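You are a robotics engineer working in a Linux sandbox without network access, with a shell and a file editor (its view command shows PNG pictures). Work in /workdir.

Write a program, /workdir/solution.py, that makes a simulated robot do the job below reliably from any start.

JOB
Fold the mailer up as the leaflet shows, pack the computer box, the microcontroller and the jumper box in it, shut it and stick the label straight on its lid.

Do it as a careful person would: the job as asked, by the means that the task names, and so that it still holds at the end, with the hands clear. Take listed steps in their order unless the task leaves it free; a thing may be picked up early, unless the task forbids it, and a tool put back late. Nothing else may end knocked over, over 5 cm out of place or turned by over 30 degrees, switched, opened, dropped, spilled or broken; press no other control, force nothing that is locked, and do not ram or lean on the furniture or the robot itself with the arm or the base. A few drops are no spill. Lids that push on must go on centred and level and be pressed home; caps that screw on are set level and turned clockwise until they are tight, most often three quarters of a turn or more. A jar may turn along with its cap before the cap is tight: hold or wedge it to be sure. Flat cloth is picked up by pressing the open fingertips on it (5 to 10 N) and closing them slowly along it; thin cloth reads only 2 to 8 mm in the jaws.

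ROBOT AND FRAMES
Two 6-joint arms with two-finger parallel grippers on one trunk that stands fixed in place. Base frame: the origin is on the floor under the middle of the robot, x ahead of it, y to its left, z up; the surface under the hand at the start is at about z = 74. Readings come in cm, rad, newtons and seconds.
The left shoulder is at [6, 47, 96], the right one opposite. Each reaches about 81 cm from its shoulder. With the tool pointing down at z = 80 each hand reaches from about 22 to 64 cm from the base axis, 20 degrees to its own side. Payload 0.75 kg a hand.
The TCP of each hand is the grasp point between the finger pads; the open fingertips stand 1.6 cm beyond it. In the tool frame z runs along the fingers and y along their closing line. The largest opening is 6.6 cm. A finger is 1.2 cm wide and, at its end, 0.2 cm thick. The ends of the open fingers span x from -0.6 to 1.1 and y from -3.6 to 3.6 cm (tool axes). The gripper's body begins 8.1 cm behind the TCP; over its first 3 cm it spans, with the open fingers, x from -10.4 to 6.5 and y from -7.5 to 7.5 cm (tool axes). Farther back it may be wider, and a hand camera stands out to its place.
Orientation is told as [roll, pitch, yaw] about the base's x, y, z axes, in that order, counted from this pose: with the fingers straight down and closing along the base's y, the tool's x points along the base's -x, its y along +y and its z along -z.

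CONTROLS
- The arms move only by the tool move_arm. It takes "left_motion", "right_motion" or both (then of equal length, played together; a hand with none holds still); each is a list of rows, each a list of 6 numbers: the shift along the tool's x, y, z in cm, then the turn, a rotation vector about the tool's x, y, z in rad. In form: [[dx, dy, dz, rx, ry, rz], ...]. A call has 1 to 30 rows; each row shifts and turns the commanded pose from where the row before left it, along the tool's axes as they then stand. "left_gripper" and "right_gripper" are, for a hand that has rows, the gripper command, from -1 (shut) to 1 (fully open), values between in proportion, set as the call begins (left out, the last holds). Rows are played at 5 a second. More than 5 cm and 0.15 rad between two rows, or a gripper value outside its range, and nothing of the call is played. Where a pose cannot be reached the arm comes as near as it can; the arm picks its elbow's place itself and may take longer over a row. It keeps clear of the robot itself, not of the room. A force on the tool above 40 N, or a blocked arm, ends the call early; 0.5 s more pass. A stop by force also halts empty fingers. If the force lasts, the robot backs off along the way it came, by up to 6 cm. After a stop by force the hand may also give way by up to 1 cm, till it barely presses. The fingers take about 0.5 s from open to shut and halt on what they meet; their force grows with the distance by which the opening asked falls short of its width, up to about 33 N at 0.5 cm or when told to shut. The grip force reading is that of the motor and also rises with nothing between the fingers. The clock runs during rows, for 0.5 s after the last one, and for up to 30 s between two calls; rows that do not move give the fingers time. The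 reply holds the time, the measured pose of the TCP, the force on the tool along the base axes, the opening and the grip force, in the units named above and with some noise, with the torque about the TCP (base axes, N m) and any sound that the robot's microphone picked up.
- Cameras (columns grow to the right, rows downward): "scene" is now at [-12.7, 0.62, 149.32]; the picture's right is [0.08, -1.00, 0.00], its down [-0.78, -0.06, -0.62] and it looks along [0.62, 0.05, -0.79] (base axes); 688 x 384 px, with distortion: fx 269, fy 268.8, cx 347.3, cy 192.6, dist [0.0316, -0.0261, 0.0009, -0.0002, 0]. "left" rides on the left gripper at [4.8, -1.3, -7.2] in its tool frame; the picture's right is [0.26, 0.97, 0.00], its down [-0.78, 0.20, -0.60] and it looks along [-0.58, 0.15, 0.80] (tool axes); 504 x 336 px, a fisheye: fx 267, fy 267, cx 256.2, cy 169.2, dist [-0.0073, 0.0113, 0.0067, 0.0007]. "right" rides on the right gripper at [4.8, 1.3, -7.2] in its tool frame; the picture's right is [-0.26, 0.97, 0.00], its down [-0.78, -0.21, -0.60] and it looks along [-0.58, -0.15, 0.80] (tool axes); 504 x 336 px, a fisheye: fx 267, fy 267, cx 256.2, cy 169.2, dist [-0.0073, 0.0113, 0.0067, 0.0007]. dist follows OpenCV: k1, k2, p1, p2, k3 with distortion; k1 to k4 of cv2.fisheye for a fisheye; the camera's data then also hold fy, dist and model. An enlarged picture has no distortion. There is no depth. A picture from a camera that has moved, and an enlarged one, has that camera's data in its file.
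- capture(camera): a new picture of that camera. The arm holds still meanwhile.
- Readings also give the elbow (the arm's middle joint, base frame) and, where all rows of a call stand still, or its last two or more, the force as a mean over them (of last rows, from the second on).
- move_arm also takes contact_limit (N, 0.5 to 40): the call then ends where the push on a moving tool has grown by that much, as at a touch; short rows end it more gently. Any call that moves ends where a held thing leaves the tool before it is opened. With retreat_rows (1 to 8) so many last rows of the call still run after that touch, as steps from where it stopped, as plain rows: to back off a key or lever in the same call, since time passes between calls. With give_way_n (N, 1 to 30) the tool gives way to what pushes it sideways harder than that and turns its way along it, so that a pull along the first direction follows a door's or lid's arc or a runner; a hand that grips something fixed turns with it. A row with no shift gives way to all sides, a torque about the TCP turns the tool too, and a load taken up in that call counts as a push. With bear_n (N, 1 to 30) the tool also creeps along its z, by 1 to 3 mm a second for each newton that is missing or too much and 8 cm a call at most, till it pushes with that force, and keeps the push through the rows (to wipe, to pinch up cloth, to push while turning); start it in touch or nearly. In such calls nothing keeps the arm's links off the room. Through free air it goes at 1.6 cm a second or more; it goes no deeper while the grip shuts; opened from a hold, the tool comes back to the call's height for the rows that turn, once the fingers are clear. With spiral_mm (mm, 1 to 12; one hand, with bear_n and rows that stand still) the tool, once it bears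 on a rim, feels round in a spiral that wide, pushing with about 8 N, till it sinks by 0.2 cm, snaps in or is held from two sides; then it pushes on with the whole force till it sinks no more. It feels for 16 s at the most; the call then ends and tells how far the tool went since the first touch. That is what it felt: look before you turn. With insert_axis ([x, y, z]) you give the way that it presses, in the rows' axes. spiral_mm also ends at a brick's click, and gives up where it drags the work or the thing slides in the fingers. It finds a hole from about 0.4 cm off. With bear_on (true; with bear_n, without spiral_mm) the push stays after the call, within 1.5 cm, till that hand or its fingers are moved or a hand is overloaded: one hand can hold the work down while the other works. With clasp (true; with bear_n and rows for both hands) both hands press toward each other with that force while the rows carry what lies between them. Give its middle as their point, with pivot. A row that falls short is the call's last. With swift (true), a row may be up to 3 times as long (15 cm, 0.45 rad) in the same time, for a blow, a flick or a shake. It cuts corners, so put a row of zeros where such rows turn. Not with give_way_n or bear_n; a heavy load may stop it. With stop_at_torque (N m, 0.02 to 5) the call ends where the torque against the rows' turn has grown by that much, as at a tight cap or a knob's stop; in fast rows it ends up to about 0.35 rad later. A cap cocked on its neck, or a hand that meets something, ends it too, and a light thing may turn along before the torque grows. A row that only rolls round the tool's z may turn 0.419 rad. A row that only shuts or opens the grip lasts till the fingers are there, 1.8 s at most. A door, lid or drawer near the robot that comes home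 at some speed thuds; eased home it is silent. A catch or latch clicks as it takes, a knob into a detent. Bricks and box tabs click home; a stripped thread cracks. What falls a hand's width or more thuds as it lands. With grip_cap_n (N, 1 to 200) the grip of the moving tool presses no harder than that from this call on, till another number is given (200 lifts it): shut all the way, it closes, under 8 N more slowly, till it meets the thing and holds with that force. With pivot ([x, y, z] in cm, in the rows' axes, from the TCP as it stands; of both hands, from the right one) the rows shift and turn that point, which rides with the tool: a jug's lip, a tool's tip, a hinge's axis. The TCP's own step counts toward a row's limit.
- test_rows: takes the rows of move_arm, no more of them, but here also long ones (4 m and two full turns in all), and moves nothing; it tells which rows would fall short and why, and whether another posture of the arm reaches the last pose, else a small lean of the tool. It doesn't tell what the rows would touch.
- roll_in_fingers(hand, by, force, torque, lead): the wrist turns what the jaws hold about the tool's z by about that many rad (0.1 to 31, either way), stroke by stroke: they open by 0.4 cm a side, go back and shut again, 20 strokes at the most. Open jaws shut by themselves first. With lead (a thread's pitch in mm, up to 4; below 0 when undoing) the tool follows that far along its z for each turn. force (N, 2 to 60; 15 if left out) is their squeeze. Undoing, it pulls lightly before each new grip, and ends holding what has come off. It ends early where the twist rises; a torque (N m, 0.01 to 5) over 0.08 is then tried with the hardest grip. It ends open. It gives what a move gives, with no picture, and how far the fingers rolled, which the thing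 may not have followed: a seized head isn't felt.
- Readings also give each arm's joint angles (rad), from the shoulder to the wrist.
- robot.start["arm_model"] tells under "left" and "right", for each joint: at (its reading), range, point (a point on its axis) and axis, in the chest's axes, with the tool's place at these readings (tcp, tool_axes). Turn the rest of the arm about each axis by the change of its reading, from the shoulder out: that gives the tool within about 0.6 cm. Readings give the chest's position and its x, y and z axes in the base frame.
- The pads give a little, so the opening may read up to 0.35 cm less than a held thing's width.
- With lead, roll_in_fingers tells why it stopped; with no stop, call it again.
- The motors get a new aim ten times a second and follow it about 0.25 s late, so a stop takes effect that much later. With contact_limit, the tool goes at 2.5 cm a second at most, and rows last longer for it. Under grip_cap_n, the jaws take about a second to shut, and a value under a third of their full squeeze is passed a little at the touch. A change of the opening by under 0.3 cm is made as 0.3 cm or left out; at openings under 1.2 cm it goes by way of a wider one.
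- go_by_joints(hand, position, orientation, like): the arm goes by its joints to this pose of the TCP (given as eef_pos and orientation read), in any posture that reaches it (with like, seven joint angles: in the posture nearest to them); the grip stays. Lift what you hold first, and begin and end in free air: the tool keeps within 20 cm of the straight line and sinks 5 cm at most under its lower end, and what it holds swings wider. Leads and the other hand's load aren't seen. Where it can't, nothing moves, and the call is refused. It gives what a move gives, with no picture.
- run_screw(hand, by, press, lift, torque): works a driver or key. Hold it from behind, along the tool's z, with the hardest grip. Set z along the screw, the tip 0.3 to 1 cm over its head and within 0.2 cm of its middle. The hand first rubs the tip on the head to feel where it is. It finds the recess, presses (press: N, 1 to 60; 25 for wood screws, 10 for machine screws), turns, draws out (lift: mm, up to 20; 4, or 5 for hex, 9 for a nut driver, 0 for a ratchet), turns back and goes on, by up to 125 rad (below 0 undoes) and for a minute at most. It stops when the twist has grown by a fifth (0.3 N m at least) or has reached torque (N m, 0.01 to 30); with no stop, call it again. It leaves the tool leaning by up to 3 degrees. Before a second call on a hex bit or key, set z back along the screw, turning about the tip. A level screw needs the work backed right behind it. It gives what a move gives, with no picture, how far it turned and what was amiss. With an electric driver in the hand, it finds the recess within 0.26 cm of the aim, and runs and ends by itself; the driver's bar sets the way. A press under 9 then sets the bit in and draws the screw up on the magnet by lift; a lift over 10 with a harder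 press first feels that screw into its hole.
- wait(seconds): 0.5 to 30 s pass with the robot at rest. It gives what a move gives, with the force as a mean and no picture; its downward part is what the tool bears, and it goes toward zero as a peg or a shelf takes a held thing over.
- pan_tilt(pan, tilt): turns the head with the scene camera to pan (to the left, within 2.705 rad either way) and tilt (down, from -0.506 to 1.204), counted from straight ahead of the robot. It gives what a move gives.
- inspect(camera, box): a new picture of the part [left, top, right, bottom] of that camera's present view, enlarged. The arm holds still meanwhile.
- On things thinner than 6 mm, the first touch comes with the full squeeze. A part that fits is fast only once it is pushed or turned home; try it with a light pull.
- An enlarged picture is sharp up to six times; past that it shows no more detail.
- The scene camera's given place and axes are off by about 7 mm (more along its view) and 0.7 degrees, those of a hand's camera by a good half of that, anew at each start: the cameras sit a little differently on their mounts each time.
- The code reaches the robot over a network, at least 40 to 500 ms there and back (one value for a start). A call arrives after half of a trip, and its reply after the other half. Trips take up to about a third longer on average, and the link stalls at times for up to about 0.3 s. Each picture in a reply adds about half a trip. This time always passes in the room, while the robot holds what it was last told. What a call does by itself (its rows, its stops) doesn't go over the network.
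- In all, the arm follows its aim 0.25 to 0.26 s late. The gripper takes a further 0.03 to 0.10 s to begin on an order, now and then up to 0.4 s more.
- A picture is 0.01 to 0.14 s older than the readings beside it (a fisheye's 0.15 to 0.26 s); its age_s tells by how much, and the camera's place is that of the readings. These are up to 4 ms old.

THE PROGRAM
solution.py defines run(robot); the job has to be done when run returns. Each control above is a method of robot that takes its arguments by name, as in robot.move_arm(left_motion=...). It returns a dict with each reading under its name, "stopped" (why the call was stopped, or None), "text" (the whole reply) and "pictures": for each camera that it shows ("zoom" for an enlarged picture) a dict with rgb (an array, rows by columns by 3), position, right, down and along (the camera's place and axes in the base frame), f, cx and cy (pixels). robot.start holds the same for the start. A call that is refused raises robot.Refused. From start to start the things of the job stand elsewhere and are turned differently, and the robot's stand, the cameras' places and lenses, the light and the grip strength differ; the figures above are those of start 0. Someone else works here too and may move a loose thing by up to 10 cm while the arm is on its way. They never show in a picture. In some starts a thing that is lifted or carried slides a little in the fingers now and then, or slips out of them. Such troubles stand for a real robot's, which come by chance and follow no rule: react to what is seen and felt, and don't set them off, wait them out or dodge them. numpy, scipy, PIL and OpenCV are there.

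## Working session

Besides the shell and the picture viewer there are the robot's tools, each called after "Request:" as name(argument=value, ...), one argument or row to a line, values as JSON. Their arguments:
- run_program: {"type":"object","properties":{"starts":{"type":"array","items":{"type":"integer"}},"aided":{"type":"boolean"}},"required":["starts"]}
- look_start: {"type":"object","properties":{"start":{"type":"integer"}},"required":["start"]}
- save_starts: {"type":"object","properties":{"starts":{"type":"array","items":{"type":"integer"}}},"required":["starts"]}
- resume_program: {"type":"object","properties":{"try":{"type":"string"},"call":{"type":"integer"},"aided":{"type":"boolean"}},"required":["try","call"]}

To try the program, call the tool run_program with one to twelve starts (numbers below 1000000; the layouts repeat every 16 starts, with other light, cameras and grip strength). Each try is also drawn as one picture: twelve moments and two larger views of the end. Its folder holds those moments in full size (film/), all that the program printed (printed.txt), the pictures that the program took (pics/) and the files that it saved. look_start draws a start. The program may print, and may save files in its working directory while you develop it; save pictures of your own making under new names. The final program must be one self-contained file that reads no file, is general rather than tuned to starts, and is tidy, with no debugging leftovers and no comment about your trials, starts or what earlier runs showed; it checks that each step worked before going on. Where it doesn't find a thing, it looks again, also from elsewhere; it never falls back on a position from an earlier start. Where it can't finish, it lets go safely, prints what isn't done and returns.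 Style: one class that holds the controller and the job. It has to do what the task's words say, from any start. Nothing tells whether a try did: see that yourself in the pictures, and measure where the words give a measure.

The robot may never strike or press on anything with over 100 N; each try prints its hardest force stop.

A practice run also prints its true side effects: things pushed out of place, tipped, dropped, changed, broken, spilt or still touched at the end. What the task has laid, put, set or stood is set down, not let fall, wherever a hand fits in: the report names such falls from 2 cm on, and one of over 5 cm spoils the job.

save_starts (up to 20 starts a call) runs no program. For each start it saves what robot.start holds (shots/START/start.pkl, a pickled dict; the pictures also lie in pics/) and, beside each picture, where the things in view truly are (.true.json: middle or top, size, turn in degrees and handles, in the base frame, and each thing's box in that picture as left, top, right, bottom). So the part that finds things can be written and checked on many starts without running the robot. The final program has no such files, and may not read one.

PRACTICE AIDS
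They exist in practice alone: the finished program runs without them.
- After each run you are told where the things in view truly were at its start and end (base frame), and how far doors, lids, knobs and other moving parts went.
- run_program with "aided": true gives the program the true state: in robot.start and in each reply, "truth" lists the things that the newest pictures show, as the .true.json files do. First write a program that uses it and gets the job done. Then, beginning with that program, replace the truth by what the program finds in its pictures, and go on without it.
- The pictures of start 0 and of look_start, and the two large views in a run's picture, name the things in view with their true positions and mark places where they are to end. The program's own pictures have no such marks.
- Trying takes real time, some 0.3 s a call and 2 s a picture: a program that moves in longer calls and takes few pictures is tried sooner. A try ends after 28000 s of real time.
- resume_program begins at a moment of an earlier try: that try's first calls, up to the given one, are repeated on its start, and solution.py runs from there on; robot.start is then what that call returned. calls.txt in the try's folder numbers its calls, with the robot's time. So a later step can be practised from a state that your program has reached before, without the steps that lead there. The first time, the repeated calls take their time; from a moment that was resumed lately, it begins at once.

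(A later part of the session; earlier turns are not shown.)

View /workdir/tmp/b.png

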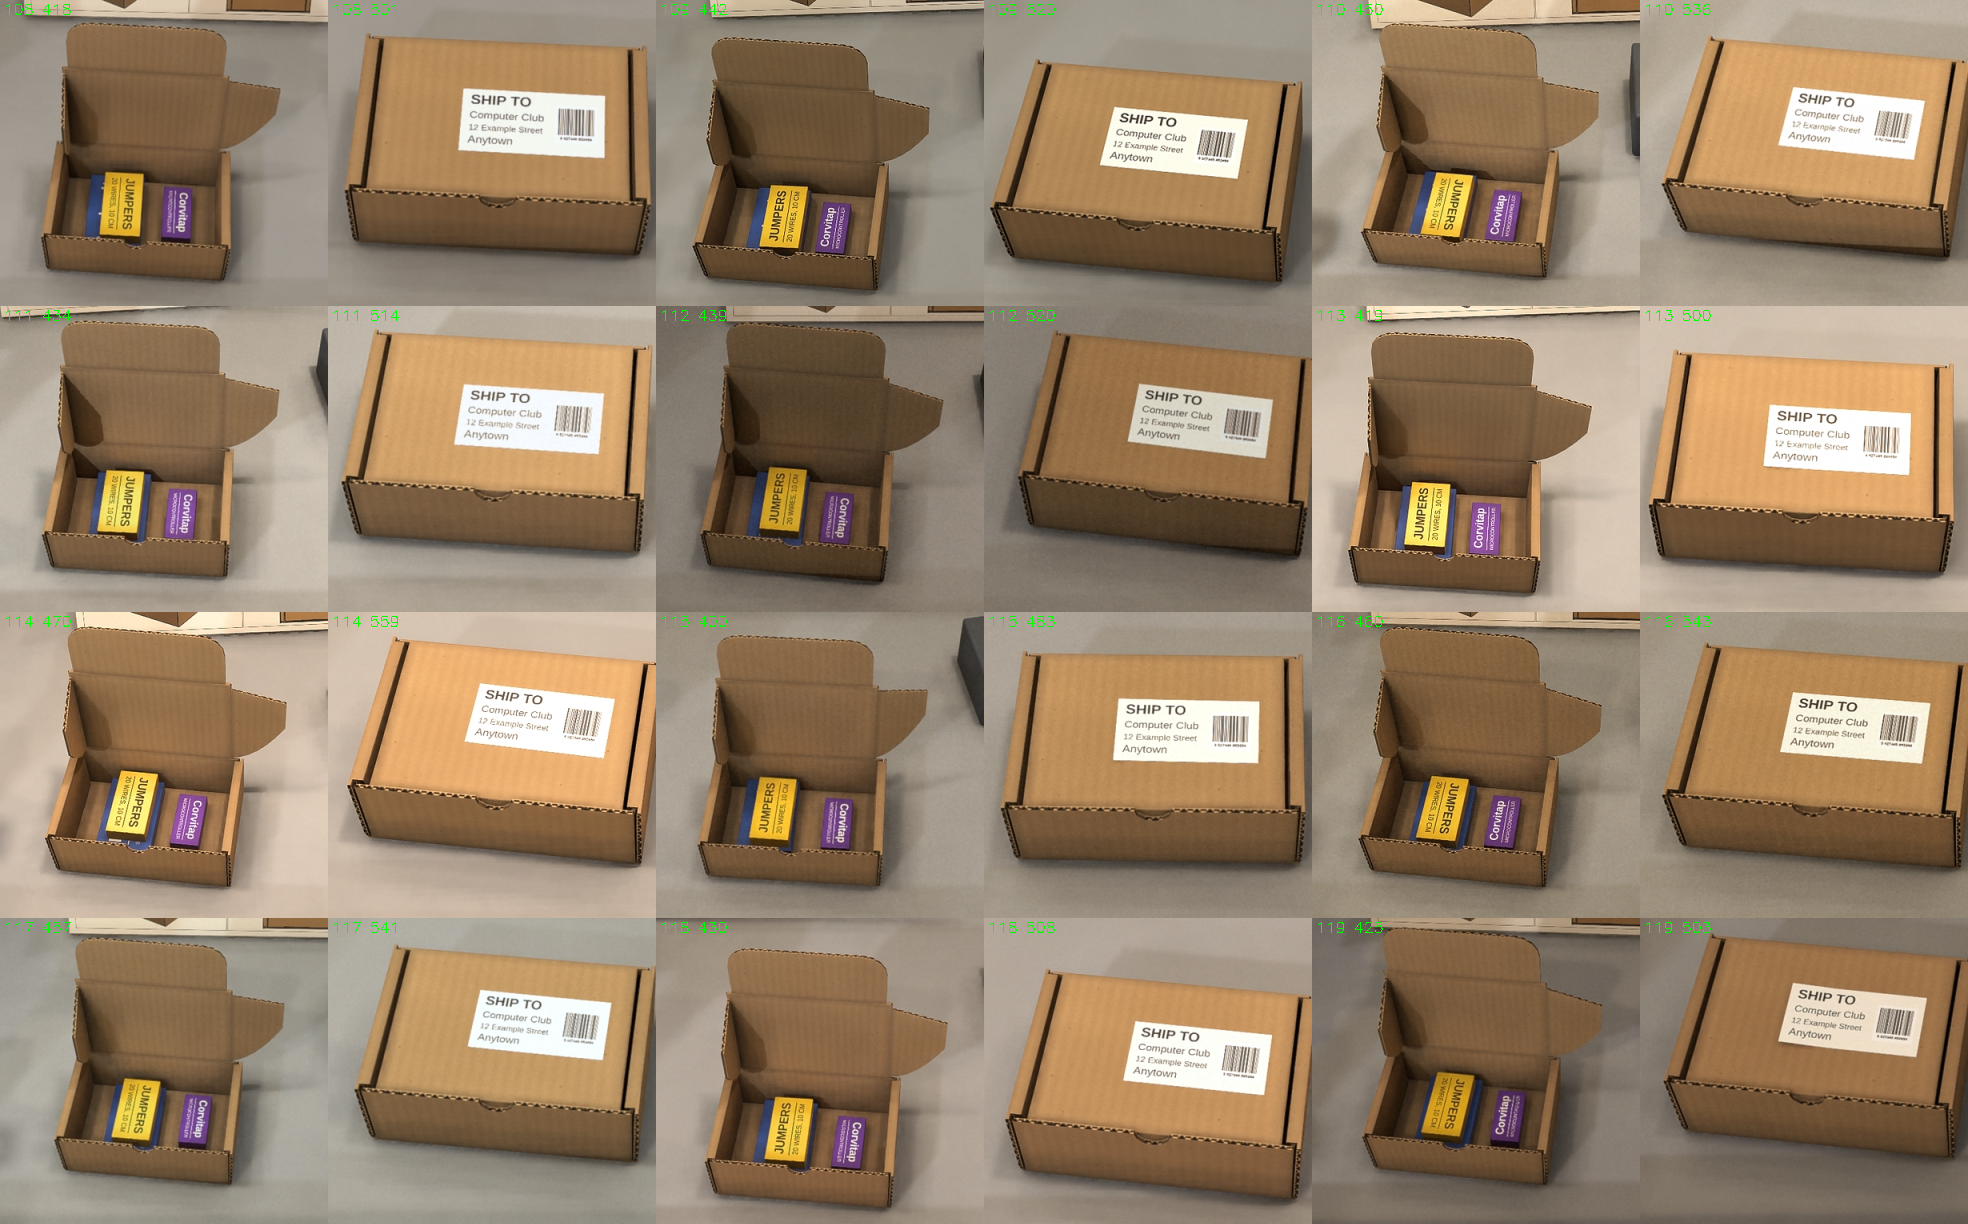

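View /workdir/runs/097_start108/film.png

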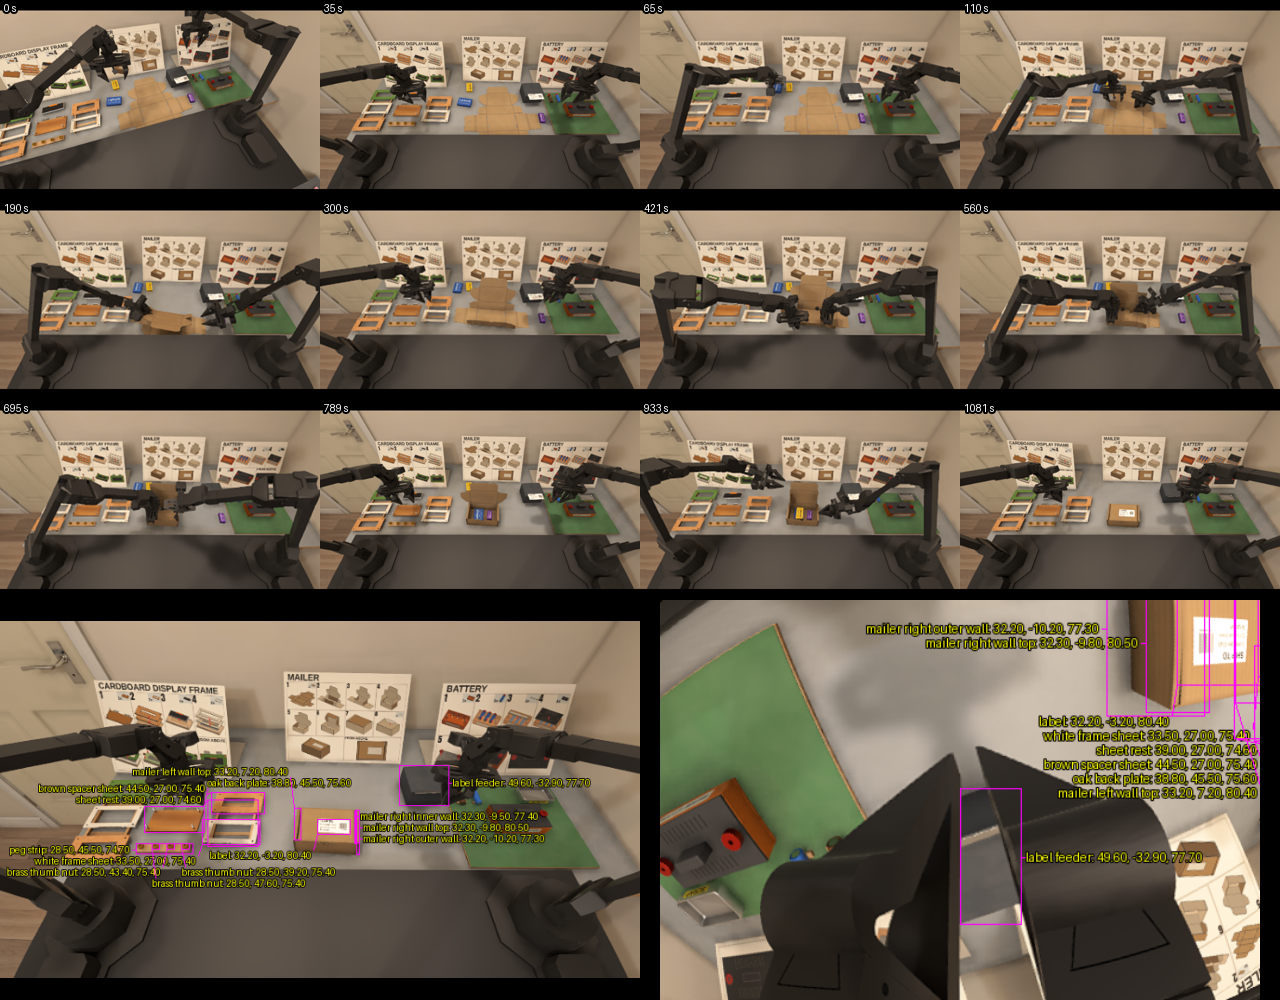

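```bash
cd /workdir && cmp solution.py solution_097.py && echo same && wc -l solution.py && ls runs/097_start108 && sed -n 1,200p runs/097_start108/printed.txt
```

```text
same
1867 solution.py
calls.txt
film
film.png
pics
printed.txt
solution.py
The job is done.
```

```bash
cd /workdir && cat src/b_room.py src/e_place.py
```

```text
    # ---- keeping clear ----

    @staticmethod
    def hand_points(width, load=None):
        """Points that fill the hand and what it carries, in its own frame."""
        parts = [np.mgrid[tuple(slice(a, b, (int((b - a) / 2) + 2) * 1j) for a, b in zip(*part))].reshape(3, -1).T
                 for part in HAND_PARTS]
        for z in np.linspace(1.6, -7.7, 9):
            t = min(1, (1.6 - z) / 6.9)
            parts.append([(x, side * (width / 2 + y), z) for x in (-0.15 - 2.65 * t, 0.4, 0.9 + 1.9 * t)
                          for y in (0.45 * t, 0.25 + 2.75 * t) for side in (1, -1)])
        return np.concatenate(parts if load is None else parts + [load])

    def solids(self, h, mailer=True):
        """What a hand has to keep clear of, as blocks: their middles, axes and half sizes."""
        def block(low, high, origin=0, axes=np.eye(3)):
            return origin + axes @ np.add(low, high) / 2, axes, np.subtract(high, low) / 2

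        blocks = [block(*DECK), block((19, -99, 60), (99, 99, TABLE))]
        for name, (x, y, z, yaw) in self.things.items():
            size, pad = vec(*SIZES[name]), 0.7 * (name == 'label')
            blocks.append(block(size * [-0.5, -0.5, 0] - pad, size * [0.5, 0.5, 1] + pad, vec(x, y, z), about('z', yaw)))
        blocks += [block((28, -150, TABLE), (60, self.strip[0] - inset, TABLE + height)) for inset, height in MAT_LOAD]
        blocks.append(block((25, self.strip[1], TABLE), (53, 150, TABLE + 2)))
        if mailer:
            for panel, (_, _, _, corners) in PANELS.items():
                origin, *units = self.to_world(folded(panel, np.r_[[[0, 0, 0]], np.eye(3)], self.angles))
                blocks.append(block((*np.min(corners, 0), 0), (*np.max(corners, 0), CARD), origin, (units - origin).T))
            p, R, places, _ = self.forward(-h, self.goal[-h][0])
            reach = self.width(-h) / 2
            fingers = [((-2.8, -reach - 3, -7.7), (2.8, reach + 3, -3)), ((-1.6, -reach - 1.6, -3), (1.6, reach + 1.6, 1.6))]
            blocks += [block(*part, p, R) for part in HAND_PARTS + fingers]
            blocks += [block([-3] * 3, [3] * 3, point) for point in np.linspace(places[2], places[4], 6)]
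        return [np.array(column) for column in zip(*blocks)]

    def gaps(self, h, q, points, solids):
        """The distance of the hand and forearm from each block."""
        p, R, places, _ = self.forward(h, q)
        middles, axes, halves = solids
        world = np.r_[points @ R.T + p, np.linspace(places[2], places[4], 8)]
        out = np.abs((world - middles[:, None]) @ axes) - halves[:, None]
        distance = np.linalg.norm(np.maximum(out, 0), axis=2) + np.minimum(out.max(2), 0)
        distance[:, -8:] -= 3.5
        return distance.min(1)

    def clearance(self, h, ways, width=0, mailer=False, load=None):
        """How far the hand keeps from everything but the table at these waypoints; -inf if one is out of reach.

        Where the mailer and the other hand count too, the fingertips are left out."""
        postures = [self.posture(h, p, R) for p, R, _, _ in ways]
        if any(q is None or abs(q[4]) < 0.15 for q in postures) or np.abs(np.diff(postures, axis=0)).max() > 2:
            return -np.inf
        solids, points = self.solids(h, mailer), self.hand_points(width, load)
        gaps = np.min([self.gaps(h, q, points[points[:, 2] < -1.5] if mailer else points, solids) for q in postures], axis=0)
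        deck = [column[:1] for column in solids]
        gaps[0] = min(gaps[0], *(self.gaps(h, q - self.offset[h], points, deck)[0] for q in postures)) - 0.7
        return np.delete(gaps, 1).min()

    def choose(self, h, options, width=0, margin=2.0, mailer=False):
        """Of several lists of waypoints, the index of the first that is in reach and clear, else of the clearest."""
        scores = []
        for ways in options:
            scores.append(self.clearance(h, ways, width, mailer))
            if scores[-1] >= margin:
                break
        if max(scores) == -np.inf:
            raise Setback(f'the {NAME[h]} hand cannot reach {options[0][0][0].round(1)}')
        return int(np.argmax(scores))

    def route(self, h, target, points, loaded):
        """Joint angles to pass on a clear way to the target; the card gets more room from a load or a wrist that flips."""
        solids, start = self.solids(h), self.goal[h][0]
        ends = [(self.forward(h, q)[0], self.gaps(h, q, points, solids)) for q in (start, target)]
        wary = (loaded or start[4] * target[4] < 0) * np.isclose(solids[2][:, 2], CARD / 2)

        def spare(q):
            p = self.forward(h, q)[0]
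            needed = np.min([gaps + 0.2 * wary * np.linalg.norm(p - end) for end, gaps in ends] + [2.7 + 2.3 * wary], axis=0)
            return (self.gaps(h, q, points, solids) - needed).min() + 0.3

        def slack(a, b):
            return min(map(spare, np.linspace(a, b, 3 + int(np.abs(b - a).max() / 0.07))))

        def detours(q):
            p, R, _, _ = self.forward(h, q)
            shifts = [vec(0, 0, 6), -7 * R[:, 2], vec(0, 7 * h, 7), vec(0, 0, 13), vec(0, 13 * h, 5), vec(-3, 14 * h, 14)]
            if wary.any():
                shifts += [vec(0, 21 * h, 5), vec(5, 10 * h, 3), vec(-7, 18 * h, 5)]
            found = [self.inverse(h, p + shift, R, q) for shift in shifts]
            return [(q, 9)] + [(a, slack(q, a)) for a in found if a is not None]

        best = slack(start, target), [target]
        if best[0] < 0:
            pairs = itertools.product(enumerate(detours(start)), enumerate(detours(target)))
            for (_, (a, leaving)), (_, (b, arriving)) in sorted(pairs, key=lambda pair: pair[0][0] + pair[1][0])[1:]:
                if best[0] < min(leaving, arriving, 0):
                    stops = [q for q in (a, b) if q is not start and q is not target]
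                    best = max(best, (min(leaving, arriving, slack(a, b)), stops + [target]), key=lambda found: found[0])
        return best[1]

    def get_free(self, h, next_stop):
        """Help a hand on whose rows ended early: past the wrist's straight position, or up from what it met."""
        q = self.joints(h)
        if not self.reading['stopped'] and abs(q[4]) < 0.3:
            self.jump(h, q + (next_stop - q) * 0.35 / max(0.35, abs(next_stop[4] - q[4])))
        else:
            higher = self.inverse(h, self.pose(h)[0] + 3 * UP, self.pose(h)[1], q)
            self.jump(h, q if higher is None else higher)

    def travel(self, h, way, grip=None, bend=1, load=None):
        """Take a hand through free air to a waypoint, round whatever stands between. Returns whether a load got there."""
        target = self.posture(h, *way[:2], bend)
        if target is None:
            raise Setback(f'the {NAME[h]} hand cannot reach {way[0].round(1)}')
        points, loaded = self.hand_points(max(self.width(h), grip or 0), load), load is not None
        for _ in range(3):
            if self.swing({h: self.route(h, target, points, loaded)}, rest=1, pace=0.7 if loaded else 1,
                          grip=None if grip is None else {h: grip}, carrying=loaded):
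                break
            if self.reading['stopped'] and loaded:
                return False
            self.get_free(h, self.route(h, target, points, loaded)[0])
        (p, R), (p2, R2, _, _) = self.pose(h), self.forward(h, target)
        miss = np.linalg.norm(p - p2) + 5 * np.linalg.norm(rotvec(R.T @ R2))
        if miss > 3 and not loaded:
            raise Setback(f'the {NAME[h]} hand did not get to {way[0].round(1)}')
        if 0.45 < miss <= 3:
            self.anchor(h)
            self.swing({h: [target]}, rest=1)
        return miss <= 3

    def park(self, h, out=30):
        """Take a hand out of the scene camera's view of the mailer."""
        p = vec(32, self.place[1] / 2 + out * h, TABLE + 19)
        off = self.pose(h)[0] - p
        if np.hypot(off[0], off[2]) > 3 or off[1] * h < -3:
            self.travel(h, (p, lean(-90 * h, 10, -90 * h)))

    def pin(self, h, options, width=0, force=15, height=CARD, entry=(0, 0, 3.5), margin=2.0):
        """Hold the mailer down with the fingertips; options are pairs of a point and tool axes."""
        strokes = [[self.way((*point, height + up), R) for up in (-2.5, 5)] for point, R in options]
        point, R = options[self.choose(h, strokes, width, margin)]
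        spot = vec(*point, height + 0.5 * abs(R[2, 0]) + 0.25 * abs(R[2, 1]))
        for _ in range(3):
            self.travel(h, self.way(spot + entry, R), width)
            self.move({h: [self.way(spot + up * UP, R) for up in (entry[2] / 2, 1)]}, speed=9)
            self.move({h: self.way(spot, R, -4 * UP)}, speed=4, rest=1)
            touch = self.tip(h)[2]
            self.lean_on({h: -force * UP})
            if touch - self.tip(h)[2] > 0.3:
                self.lean_on({h: -force * UP})
            if not self.reading['stopped'] and self.tip(h)[2] - spot[2] < 1:
                return
            force *= 0.85
            self.unpin(h, entry)
        raise Setback('the mailer could not be held down')

    def unpin(self, h, away=(0, 0, 3.5)):
        """Take the weight off, lift the hand and go on till it has made this shift in the mailer's frame."""
        self.lean_on({h: 0 * UP})
        tip, R = self.tip(h), about('z', -self.place[2]) @ self.pose(h)[1]
        self.move({h: [self.way(tip + shift, R) for shift in (away[2] / 2 * UP, away)]}, speed=15)

    # ---- making room ----

    def choose_work_place(self):
        """Where the flat mailer leaves the hands room between the feeder, the frames and the robot."""
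        x, y = self.things['label'][:2]
        self.clear_of_feeder = min(y + 27.5, 12.5)
        across = max(min(self.clear_of_feeder, self.strip[1] - 25.3), -6)
        self.work_place = vec(np.interp(x, [42, 47], [33.4, 34.2]), across, -6)

    @staticmethod
    def room_at(name, spots, outlines, fingers=0):
        """How far one of the goods, with fingers at its sides, keeps from the nearest outline at each of these spots."""
        free = np.ones(GRID.shape[:2], np.uint8)
        for outline in outlines:
            cv2.fillPoly(free, [np.int32(np.round(2 * (outline[:, :2] - GRID[0, 0])))[:, ::-1]], 0)
        points = np.mgrid[-1:1:9j, -1:1:7j, 0:1].reshape(3, -1).T * vec(*SIZES[name]) / 2
        points = np.r_[points, [(x, side * (SIZES[name][1] / 2 + fingers), 0) for x in (-1, 0, 1) for side in (1, -1)]]
        cells = np.array([2 * ((points @ about('z', spot[3]).T + spot[:3])[:, :2] - GRID[0, 0]) for spot in spots])
        return sample(cv2.distanceTransform(free, cv2.DIST_L2, 5) / 2, cells[..., ::-1]).min(1)

    def footprints(self, *ignored):
        return [corners(name, pose)[:4] for name, pose in self.things.items() if name not in ignored]

    def borders(self):
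        """Outlines of where no goods belong: on the mat or the frames, by the robot, and behind the feeder by the leaflets."""
        (right, left), front = self.strip, self.things['label'][0]
        return [field(0, 84, -69, right), field(0, front + 9, left, 69), field(0, 84, left + 3, 72), field(0, 22.5, -69, 69),
                field(front + 20.5, 84, -69, 69)]

    def wanted_place(self):
        """The work place, adjusted to the left hand's reach and to the room that the mailer takes up at present."""
        x, y, yaw = self.work_place
        if not self.angles.get(('wall', BACK)):
            return vec(33.1, max(y, -3.5), yaw)
        if self.is_locked(RIGHT) and len(self.packed) < len(ITEMS):
            return vec(x, np.clip(y, -1, 6.5), yaw)
        return vec(x, max(self.clear_of_feeder, -1) if self.is_locked(LEFT) else y, yaw)

    def parking_spots(self, name, ignored=None, reserved=()):
        """Places for one of the goods out of the way of the folding, the best first; none if it can stay."""
        here = self.things[name]
        swept = [self.to_world(BLANK, place) for place in np.linspace(self.place, self.wanted_place(), 5)]
        busy = swept[1:] + [self.to_world(field(*room), self.work_place) for room in HAND_ROOM] + list(reserved)
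        if self.room_at(name, [here], busy)[0] > 0.3:
            return []
        spots = np.array([(here[0] + x / 2, here[1] + y / 2, TABLE, yaw) for x in range(-24, 29, 1) for y in range(-32, 33, 2)
                          for yaw in (here[3], self.work_place[2], self.work_place[2] - 90 * np.sign(here[1] - self.place[1]))])
        room = np.minimum(self.room_at(name, spots, busy + swept[:1]), 1.3)
        room = np.minimum(room, self.room_at(name, spots, self.footprints(name, ignored) + self.borders(), 1.2) + 0.3)
        cost = 0.035 * np.linalg.norm(spots[:, :2] - here[:2], axis=1) + 0.05 * (spots[:, 3] != here[3])
        return [spots[i] for i in np.argsort(cost - room)[:40] if room[i] > 0.2]

    def parking_spot(self, name):
        """Where to put one of the goods, best where it is easy to take again, or None.

        The jumper box also makes way for the computer box."""
        reserved = []
        if name == 'jumper box':
            for spot in self.parking_spots('computer box', name)[:1]:
                reserved.append(corners('computer box', np.r_[0, 0, 0, spot[3]])[:4] * 1.35 + spot[:3])
        spots = [spot + (0, 0, 0, flip) for spot in self.parking_spots(name, reserved=reserved) for flip in (0, 180)]
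        roomy = (spot for spot in spots if self.plan_carry(name, spot, spot))
        return next((spot for spot in itertools.chain(roomy, spots) if self.plan_carry(name, self.things[name], spot)), None)

    def slide_mailer(self):
        """Slide the mailer to the work place with a hand on each of its sides; the one that goes farther presses harder."""
        start, end = self.place, self.wanted_place()

        def at(h, hold, place, up=0, force=0):
            point, tilt, away = hold
            R = about('z', (place[2] + end[2]) / 2) @ about('y', away) @ lean(-90 * h, tilt, -90 * h)
            return self.spot(self.to_world(point, place) + up * UP, R, -force * UP)

        holds, lengths = {}, {}
        for h in NAME:
            options = [((np.clip(32 - start[0] + y * h * sind(start[2]), -3, 4), y * h, CARD + 0.2), tilt, away)
                       for away in (0, 14) for y, tilt in ((19, 14), (11.5, 26))]
            options = [((-0.5, 6.3 * h, RIM + 0.1), 50, 0)] if self.is_locked(h) else options
            holds[h] = options[self.choose(h, [[at(h, hold, start, -1.5), at(h, hold, end)] for hold in options], margin=0.8)]
            lengths[h] = np.linalg.norm(at(h, holds[h], end)[0] - at(h, holds[h], start)[0])
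            self.travel(h, at(h, holds[h], start, 4), 0)
        force = {h: 3 + 6 * lengths[h] / max(lengths.values()) for h in NAME}
        landing = {h: [at(h, holds[h], start, *step) for step in ((1, 0), (0, 3), (0, force[h]))] for h in NAME}
        self.move(landing, speed=5, rest=1)
        ways = {h: [at(h, holds[h], place, 0, force[h]) for place in np.linspace(start, end, 5)[1:]] for h in NAME}
        self.move(ways, speed=4, rest=2)
        lead = dict.fromkeys(NAME, 0)
        for _ in range(3):
            lag = {h: np.clip(ways[h][-1][0] - self.pose(h)[0], -1.2, 1.2) * (1, 1, 0) for h in NAME}
            if np.linalg.norm(list(lag.values()), axis=1).max() < 0.2:
                break
            lead = {h: lead[h] + lag[h] for h in NAME}
            self.move({h: (ways[h][-1][0] + lead[h], *ways[h][-1][1:]) for h in NAME}, speed=3, rest=2)
        self.move({h: [ways[h][-1], at(h, holds[h], end), at(h, holds[h], end, 4)] for h in NAME})
        self.place = end

    def tow_mailer(self):
        """Pinch the front wall from above and bring the mailer to the work place by it."""
        start, end, angle = self.place, self.wanted_place(), self.angles['wall', FRONT]

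        def at(h, place, up=0):
            R = about('z', place[2]) @ about('y', max(angle, 76) - 90) @ lean(-90 * h, 0, 180)
            return self.spot(self.to_world(self.wall_point(FRONT, angle, 3.7, 0, 0), place) - up * R[:, 2], R)

        room = {h: min(self.clearance(h, [at(h, start, 5), at(h, start), at(h, end)]), 1.5) for h in NAME}
        h = max(NAME, key=lambda h: room[h] + h * start[1] / 100)
        self.travel(h, at(h, start, 5), 2.8)
        self.move({h: at(h, start)}, speed=6)
        self.move({h: at(h, start)}, rest=4, grip={h: 0}, grip_cap_n=20)
        self.move({h: [at(h, place, 0.1) for place in np.linspace(start, end, 4)[1:]]}, speed=5, turn=0.3, rest=2)
        self.move({h: at(h, end)}, rest=2, grip={h: 2.8}, grip_cap_n=200)
        self.move({h: at(h, end, 5)})
        self.place = end

    def settle(self, doubtful=None, slack=1):
        """Take the hands away, look at the mailer and bring it back to the work place if it has strayed."""
        for attempt in range(4):
            for h in NAME:
                self.park(h)
            self.locate(doubtful)
            if attempt == 3 or (np.abs(self.place - self.wanted_place()) < (slack + attempt / 4) * vec(0.9, 1.3, 3)).all():
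                return
            if self.angles.get(('wall', FRONT), 0) > 55 and self.angles.get('lid', 0) < 30:
                self.tow_mailer()
            else:
                self.slide_mailer()
```

```bash
cd /workdir && head -c 1500 runs/097_start108/calls.txt; echo; wc -l runs/097_start108/calls.txt; ls runs/097_start108/film; ls runs/097_start108/pics | grep scene | grep png | tr '\n' ' '; cat pp.py
```

```text
1 2.2 s go_by_joints
2 3.7 s go_by_joints
3 5.0 s pan_tilt
4 5.2 s capture
5 5.4 s inspect
6 7.9 s move_arm
7 8.1 s capture
8 8.2 s capture
9 11.3 s move_arm
10 11.5 s capture
11 11.7 s capture
12 14.9 s move_arm
13 15.1 s capture
14 15.3 s capture
15 18.6 s move_arm
16 18.7 s capture
17 18.8 s capture
18 22.9 s move_arm
19 23.1 s capture
20 23.2 s capture
21 26.1 s move_arm
22 26.2 s capture
23 26.4 s capture
24 31.7 s move_arm
25 34.2 s move_arm
26 34.3 s capture
27 34.5 s inspect
28 34.7 s capture
29 34.9 s inspect
30 35.1 s capture
31 35.4 s inspect
32 35.5 s capture
33 35.8 s inspect
34 36.0 s capture
35 37.1 s capture
36 37.3 s inspect
37 37.5 s inspect
38 41.1 s move_arm
39 41.2 s capture
40 43.1 s move_arm
41 45.1 s move_arm
42 46.4 s move_arm
43 53.7 s move_arm
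44 59.5 s move_arm
45 61.0 s move_arm
46 62.0 s move_arm
47 63.2 s move_arm
48 64.6 s move_arm
49 70.5 s move_arm
50 70.9 s capture
51 71.1 s inspect
52 71.3 s inspect
53 74.0 s move_arm
54 75.8 s move_arm
55 77.8 s move_arm
56 82.1 s move_arm
57 83.5 s move_arm
58 84.7 s move_arm
59 86.0 s move_arm
60 87.7 s move_arm
61 89.5 s move_arm
62 91.2 s move_arm
63 91.3 s inspect
64 93.7 s move_arm
65 94.7 s move_arm
66 96.0 s move_arm
67 97.4 s move_arm
68 98.8 s move_arm
69 101.3 s move_arm
70 102.4 s move_arm
71 104.0 s move_arm
72 106.0 s move_arm
73 110.0 s move_arm
74 111.3 s move_arm
75 112.7 s move_arm
76 113.7 s move_arm
77 116.2 s move_arm
78 117.2 s move_arm
79 119.7 s move_arm
80 119.8 s inspect
81 122.5 
502 runs/097_start108/calls.txt
00_0s.png
01_35s.png
02_65s.png
03_110s.png
04_190s.png
05_300s.png
06_421s.png
07_560s.png
08_695s.png
09_789s.png
10_933s.png
11_1081s.png
000_scene.png 005_scene.png 031_scene.png 033_scene.png 035_scene.png 037_scene.png 039_scene.png 040_scene.png 060_scene.png 388_scene.png 408_scene.png 426_scene.png 431_scene.png 528_scene.png from seen import *
def shots(run):
    calls=[l.split() for l in open(f'runs/{run}/calls.txt')]
    pics=[p for p in sorted(glob.glob(f'runs/{run}/pics/*.png')) if '/000_' not in p]
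    sh=[int(c[0]) for c in calls if c[3] in('capture','inspect')]
    return dict(zip(sh[-len(pics):],pics))
if __name__=='__main__':
    ims=[]; cols=3; crop=(100,590)
    for x in sys.argv[1:]:
        if x.startswith('c'): cols=int(x[1:]); continue
        if x=='full': crop=(0,999); continue
        if 'start' in x: run=x; m=shots(run); continue
        lo,_,hi=x.partition('-')
        for n in ([n for n in m if int(lo)<=n<=int(hi)] if hi else [min(m,key=lambda n:abs(n-int(lo)))]):
            im=cv2.imread(m[n]); im=im[:,crop[0]:crop[1]].copy() if im.shape[1]>600 else im
            cv2.putText(im,f'{run} {n}',(3,14),0,0.5,(0,255,0),1); ims.append(im)
    montage(ims,cols)
```

```bash
cd /workdir && cat src/g_pack.py; sed -n 1,120p src/a_head.py
```

```text
    # ---- moving the goods ----

    def holding(self, name, pose, up, tilt, side=0, force=0):
        """A waypoint that has a thing between the fingers whose lowest edge is `up` above a pose (x, y, z, yaw)."""
        R = about('z', pose[3]) @ about('x', side) @ lean(0, tilt, 180)
        return self.spot(pose[:3] + (GRIP_HEIGHT + up + abs(sind(side)) * SIZES[name][1] / 2) * UP, R, -force * UP)

    @staticmethod
    def bulk(name, tilt):
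        """Points on a held thing, in the hand's frame."""
        points = np.mgrid[-1:1:5j, -1:1:3j, 0:2:2j].reshape(3, -1).T * SIZES[name] / 2
        return (points - GRIP_HEIGHT * UP) @ lean(0, tilt, 180) + TIP

    def plan_carry(self, name, source, target, side=0):
        """The hand, the half turn and the two tilts with which a thing can be taken and set down clear of all else, or None."""
        def room(h, pose, tilt, turn, play, allowance):
            ways, width = [self.holding(name, pose, up, tilt, turn) for up in (0, 3.5, 7)], min(6.6, SIZES[name][1] + play)
            score = self.clearance(h, ways[::2], width, True) + allowance
            return score if score < 0 else min(score, self.clearance(h, ways, width, load=self.bulk(name, tilt)) + 0.5)

        best, known = (0.2, None), self.things.pop(name)
        hands = (LEFT, RIGHT) if source[1] > self.place[1] else (RIGHT, LEFT)
        setting = {(h, tilt): room(h, target, tilt, side, 0.6, 1.5) for h in hands for tilt in (16, 22, 27)}
        for way, (h, tilt), flip in itertools.product((0, 1, -1), setting, (0, 180)):
            askew, most = way * np.interp(SIZES[name][1], [3, 5.5], [14, 0]), min(setting[h, tilt], 1.3)
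            if best[0] < most - 0.6 * abs(way):
                score = min(most, room(h, source + (0, 0, 0, flip), tilt, askew, 2, 0)) - 0.6 * abs(way)
                best = max(best, (score, (h, flip, tilt, askew)), key=lambda option: option[0])
        self.things[name] = known
        return best[1]

    def reach_for(self, name, target, side):
        """Bring an open hand over a thing, anew if its camera shows it elsewhere. Returns the plan and the thing's pose."""
        for _ in range(3):
            plan = self.plan_carry(name, self.things[name], target, side)
            if plan is None:
                raise Setback(f'the {name} is out of reach')
            (h, flip, tilt, askew), expected = plan, self.things.pop(name)
            self.travel(h, self.holding(name, expected + (0, 0, 0, flip), 5, tilt, askew), min(6.6, SIZES[name][1] + 2))
            share, seen = self.look_for(self.hand_view(h), name, expected)
            if share < 0.55:
                break
            if np.linalg.norm((seen - expected) / (1, 1, 1, 15)) < 1.3:
                return plan, seen
            self.things[name] = seen
        raise Setback(f'the {name} is no longer where it was')

    def carry(self, name, target, side=0, height=8, entry=0):
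        """Take a thing by its long sides and set it down at a pose, tipped sideways if the hand needs the room.

        The hand comes and leaves by a place that lies `entry` nearer to the robot."""
        (h, flip, tilt, askew), source = self.reach_for(name, target, side)
        width = SIZES[name][1]

        def take(up):
            return self.holding(name, source + (0, 0, 0, flip), up - 0.25 * bool(askew), tilt, askew)

        def put(up, force=0, back=0):
            return self.holding(name, target - (back, 0, 0, 0), up, tilt, side, force)

        def check():
            if abs(self.width(h) - width + 0.12) > 0.5:
                self.move({h: self.goal_way(h)}, rest=2, grip={h: min(6.6, width + 2)}, grip_cap_n=200)
                self.move({h: self.goal_way(h, 3 * UP)})
                raise Setback(f'the {name} is not in the hand')

        if not self.move({h: [take(2), take(0)]}, speed=6, rest=1) or self.pose(h)[0][2] > take(0.8)[0][2]:
            raise Setback(f'the fingers did not get round the {name}')
        self.move({h: take(0)}, rest=4, grip={h: 0}, grip_cap_n=22)
        check()
        self.move({h: take(min(height, 4))}, speed=6, carrying=True)
        check()
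        arrived = self.travel(h, put(height + entry / 3, 0, entry), load=self.bulk(name, tilt))
        check()
        if not arrived:
            self.travel(h, take(4), load=self.bulk(name, tilt))
            self.move({h: take(0)}, speed=4, rest=1, carrying=True)
            raise Setback(f'the way of the {name} was blocked')
        self.move({h: [put(height), put(1), put(0.3)]}, speed=5, carrying=True)
        self.move({h: put(0, 1)}, speed=2, rest=1, carrying=True)
        self.move({h: put(0)}, rest=2, grip={h: width + 0.6}, grip_cap_n=200)
        self.move({h: [put(2), put(height), put(height + 1, 0, entry)]}, speed=8)

    def drag_options(self, name, source, shift):
        """Ways to draw a thing along by a fingertip on its top: how clear they keep, the hand and its waypoints."""
        turn, half = about('z', source[3]), np.maximum(vec(*SIZES[name]) / 2 - 1, 0)
        ahead = np.clip(turn.T @ unit(shift) * np.clip(DECK[1][0] + 4.5 - source[0], 0.5, 2), -half, half)
        top = source[:3] + turn @ ahead + (SIZES[name][2] + 0.2) * UP
        leans = [*itertools.product((10, 40), (0, -45, 45, -90, 90), (180, 90, -90)),
                 *itertools.product((10, 25, 40), (180, 135, -135), (180, 90, 0))]
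        for (tilt, toward, roll), h in itertools.product(leans, NAME):
            R = lean(toward, tilt, roll)
            ways = [self.spot(top - 6 * R[:, 2], R), self.spot(top - R[:, 2], R), self.spot(top, R, -6 * UP),
                    self.spot(top + shift, R, 2 * unit(shift) - 6 * UP), self.spot(top + shift + 4 * UP, R)]
            known = self.things.pop(name)
            score = min(self.clearance(h, ways, 0, True), self.clearance(h, ways) + 0.6)
            self.things[name] = known
            yield score, h, ways

    def plan_drag(self, name, target, side):
        """The hand and the waypoints that bring a thing to where it can be taken."""
        source, tight = self.things[name], []
        solid = self.footprints(name, 'label') + [self.to_world(field(-6, 6, -9, 9))]
        for length, azimuth in itertools.product((4, 7, 10, 14), range(0, 360, 30)):
            shift = length * vec(cosd(azimuth), sind(azimuth), 0, 0)
            passing = self.room_at(name, np.linspace(source, source + shift, 8), solid)
            ending = self.room_at(name, [source + shift], solid + self.borders(), 1)[0]
            if passing.min() < min(passing[0], 0.6) or ending < 0.4:
                continue
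            if all(self.plan_carry(name, source + shift * share, target, side) for share in (0.75, 1.1)):
                for score, h, ways in self.drag_options(name, source, shift[:3]):
                    if score > 0.9:
                        return h, ways
                    if score > -0.5:
                        tight.append((score, h, ways))
        if not tight:
            raise Setback(f'there is no room to take the {name}')
        return max(tight, key=lambda option: option[0])[1:]

    def drag_clear(self, name, target, side):
        """Draw a thing, by a fingertip on its top, to where the open hand has room to take it."""
        h, ways = self.plan_drag(name, target, side)
        del self.things[name]
        self.travel(h, ways[0], 0)
        self.move({h: ways[1:3]}, speed=5, rest=2)
        self.move({h: ways[3]}, speed=4, rest=2)
        self.lean_on({h: 0 * UP})
        self.move({h: self.goal_way(h, 4 * UP)})

    def is_packed(self, name):
        """Whether enough of a thing's colour shows in the mailer's opening."""
        rim = self.to_world([(x, y, RIM) for x, y in ((5.5, 8), (-5.5, 8), (-5.5, -8), (5.5, -8))])
        cam = self.scene_view(rim, 3)
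        tint, lit = self.tint(cam, name)
        opening = cv2.fillPoly(np.zeros(tint.shape, np.uint8), [np.int32(project(cam, rim))], 1) > 0
        share = ((tint > TINTS[name][1]) * lit)[opening].mean()
        return share * 11 * 16 > 0.3 * SIZES[name][0] * SIZES[name][1]
"""Fold a mailer, pack three boxes in it, shut it and label it.

Lengths are in cm, angles in degrees unless they are joint angles. The mailer's frame has its origin on the table under
the middle of the base, x toward the lid and y to the left. A hand is named by its side: +1 is left, -1 is right.
"""
import itertools
import re

import cv2
import numpy as np
from scipy.ndimage import map_coordinates
from scipy.optimize import least_squares
from scipy.spatial.transform import Rotation

LEFT, RIGHT = 1, -1
BACK, FRONT = 1, -1
NAME = {LEFT: 'left', RIGHT: 'right'}
TABLE = 74.0
JOINTS = [0, 1, 3, 4, 5, 6]
DOWN = np.diag([-1.0, 1.0, -1.0])
TIP = np.array([0.25, 0.0, 1.6])
UP = np.array([0.0, 0.0, 1.0])
STIFFNESS = np.array([80.0, 190, 260, 130, 100, 50])
HAND_PARTS = [((-3.2, -7.6, -10), (2, 7.6, -7.7)), ((2, -2.7, -9.6), (6.4, 2.7, -7.3)),
              ((-10.4, -2.6, -14), (-4, 2.6, -10)), ((-4, -2.6, -22), (2.5, 2.6, -10))]
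DECK = (-50, -60, 77.2), (17.8, 60, 83.2)
HAND_ROOM = [(-10, 12.3, 8, 17.8), (-8, 8.5, 8, 25), (-7.5, 7.5, -25.3, -8), (-9.5, 10, -17, -8)]
MAT_LOAD = [(0, 1.2), (3.5, 3.2), (10.3, 7.2)]
TINTS = {'card': ((1, 0, -1), 0.13), 'computer box': ((-1, 0, 1), 0.09), 'microcontroller': ((0.7, -1.4, 0.7), 0.09),
         'jumper box': ((-0.35, 1.35, -1), 0.135), 'mat': ((-0.7, 1.4, -0.7), 0.08)}
GRID = np.stack(np.meshgrid(np.arange(-10, 85, 0.5), np.arange(-70, 70, 0.5), indexing='ij'), -1)
SIZES = {'computer box': (8.8, 5.7, 1.7), 'jumper box': (7.6, 4.0, 1.6), 'microcontroller': (6.2, 3.0, 1.6),
         'feeder': (12.0, 11.8, 7.5), 'label': (8.8, 4.4, 0.0)}
SLOTS = {'computer box': (0.4, 2.2, 0.3, 6), 'microcontroller': (0.4, -3.6, 0.3, -6), 'jumper box': (0.4, 1.8, 2.0, 0)}
ITEMS = list(SLOTS)
GRIP_HEIGHT = 0.6
LABEL_GRIP, LABEL_PLACE = (-1.3, -3.4, 15), (0.0, -2.05)

CARD = 0.3
RIM = 6.6
OVER_RIM = (-2.5, 0, 9.5)
SPRUNG_SIDE = 52, 56, 52
HALF_OUTLINE = [(-11.97, 1.6), (-11.97, 8.5), (-11.65, 8.5), (-11.65, 11.4), (-10.3, 13.65), (-5.85, 13.65), (-5.6, 13.7),
                (-5.6, 15.8), (-5.35, 15.8), (-5.2, 21.95), (-3.9, 21.95), (-3.9, 22.2), (-2.1, 22.2), (-2.1, 21.95),
                (2.1, 21.95), (2.1, 22.2), (3.9, 22.2), (3.9, 21.95), (5.2, 21.95), (5.35, 15.8), (5.6, 15.8), (5.6, 13.7),
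                (5.85, 13.65), (10.3, 13.65), (11.65, 11.4), (11.65, 8.5), (11.97, 8.5), (12.2, 7.64), (12.8, 9.7),
                (14.6, 11.7), (17.0, 13.0), (20.2, 13.0), (22.8, 7.64), (23.0, 7.2), (27.5, 7.2), (28.6, 6.0), (28.6, 0.0)]
OUTLINE = np.array(HALF_OUTLINE + [(x, -y) for x, y in HALF_OUTLINE[::-1]])
BLANK = np.c_[OUTLINE, np.zeros(len(OUTLINE))]
FLUTED = {('wall', FRONT): [(-11.97, -8.3), (-11.97, 8.3)],
          **{('ear', FRONT, h): [(-11.65, 8.7 * h), (-11.65, 11.4 * h), (-10.3, 13.65 * h)] for h in NAME}}


def panel_tree():
    """For each panel of the blank: its parent, a point on its crease, the axis it folds about and its corners when flat."""
    def span(x0, x1, y0, y1):
        return [(x0, y0), (x1, y0), (x1, y1), (x0, y1)]

    tree = {'base': (None, (0, 0), (0, 0), span(-5.67, 5.67, -8.83, 8.83))}
    for end in (BACK, FRONT):
        tree['wall', end] = 'base', (5.67 * end, 0), (0, -end), span(5.67 * end, 11.97 * end, -8.5, 8.5)
    tree['lid'] = ('wall', BACK), (11.97, 0), (0, -1), span(11.97, 23.0, -7.64, 7.64)
    tree['tuck'] = 'lid', (23.0, 0), (0, -1), [(23.0, -7.2), (27.5, -7.2), (28.6, -6.0), (28.6, 6.0), (27.5, 7.2), (23.0, 7.2)]
    for h in NAME:
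        for end in (BACK, FRONT):
            ear = [(5.85, 8.5), (11.65, 8.5), (11.65, 11.4), (10.3, 13.65), (5.85, 13.65)]
            tree['ear', end, h] = ('wall', end), (0, 8.5 * h), (h, 0), [(x * end, y * h) for x, y in ear]
        tree['outer', h] = 'base', (0, 8.83 * h), (h, 0), span(-5.6, 5.6, 8.83 * h, 15.13 * h)
        tree['top', h] = ('outer', h), (0, 15.13 * h), (h, 0), span(-5.6, 5.6, 15.13 * h, 15.83 * h)
        tree['inner', h] = ('top', h), (0, 15.83 * h), (h, 0), span(-5.3, 5.3, 15.83 * h, 21.95 * h)
        wing = [(12.2, 7.64), (22.8, 7.64), (20.2, 13.0), (17.0, 13.0), (14.6, 11.7), (12.8, 9.7)]
        tree['wing', h] = 'lid', (0, 7.64 * h), (h, 0), [(x, y * h) for x, y in wing]
    return tree


PANELS = panel_tree()


def vec(*values):
    return np.array(values, float)


def unit(v):
    return np.asarray(v, float) / np.linalg.norm(v)


def rot(v):
    return cv2.Rodrigues(np.asarray(v, float))[0]


def rotvec(R):
    return cv2.Rodrigues(np.asarray(R, float))[0].ravel() if np.trace(R) > -0.9 else Rotation.from_matrix(R).as_rotvec()


def about(axis, degrees):
    return rot(np.eye(3)['xyz'.index(axis)] * np.radians(degrees))


def sind(degrees):
    return np.sin(np.radians(degrees))


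def cosd(degrees):
    return np.cos(np.radians(degrees))


def lean(azimuth, tilt, roll=0):
    """Tool axes with the fingers leaning toward an azimuth. At roll 0 they close level, the camera on the lower side."""
    return about('z', azimuth) @ about('y', -tilt) @ DOWN @ about('z', roll)


def folded(panel, points, angles):
    """Where points of a panel, given as on the flat blank with their height over it, lie when the creases have these angles."""
    points = np.array(points, float)
    while panel != 'base':
        parent, hinge, axis, _ = PANELS[panel]
        hinge = vec(*hinge, CARD / 2)
        points = (points - hinge) @ rot(vec(*axis, 0) * np.radians(angles.get(panel, 0))).T + hinge
        panel = parent
    return points
```

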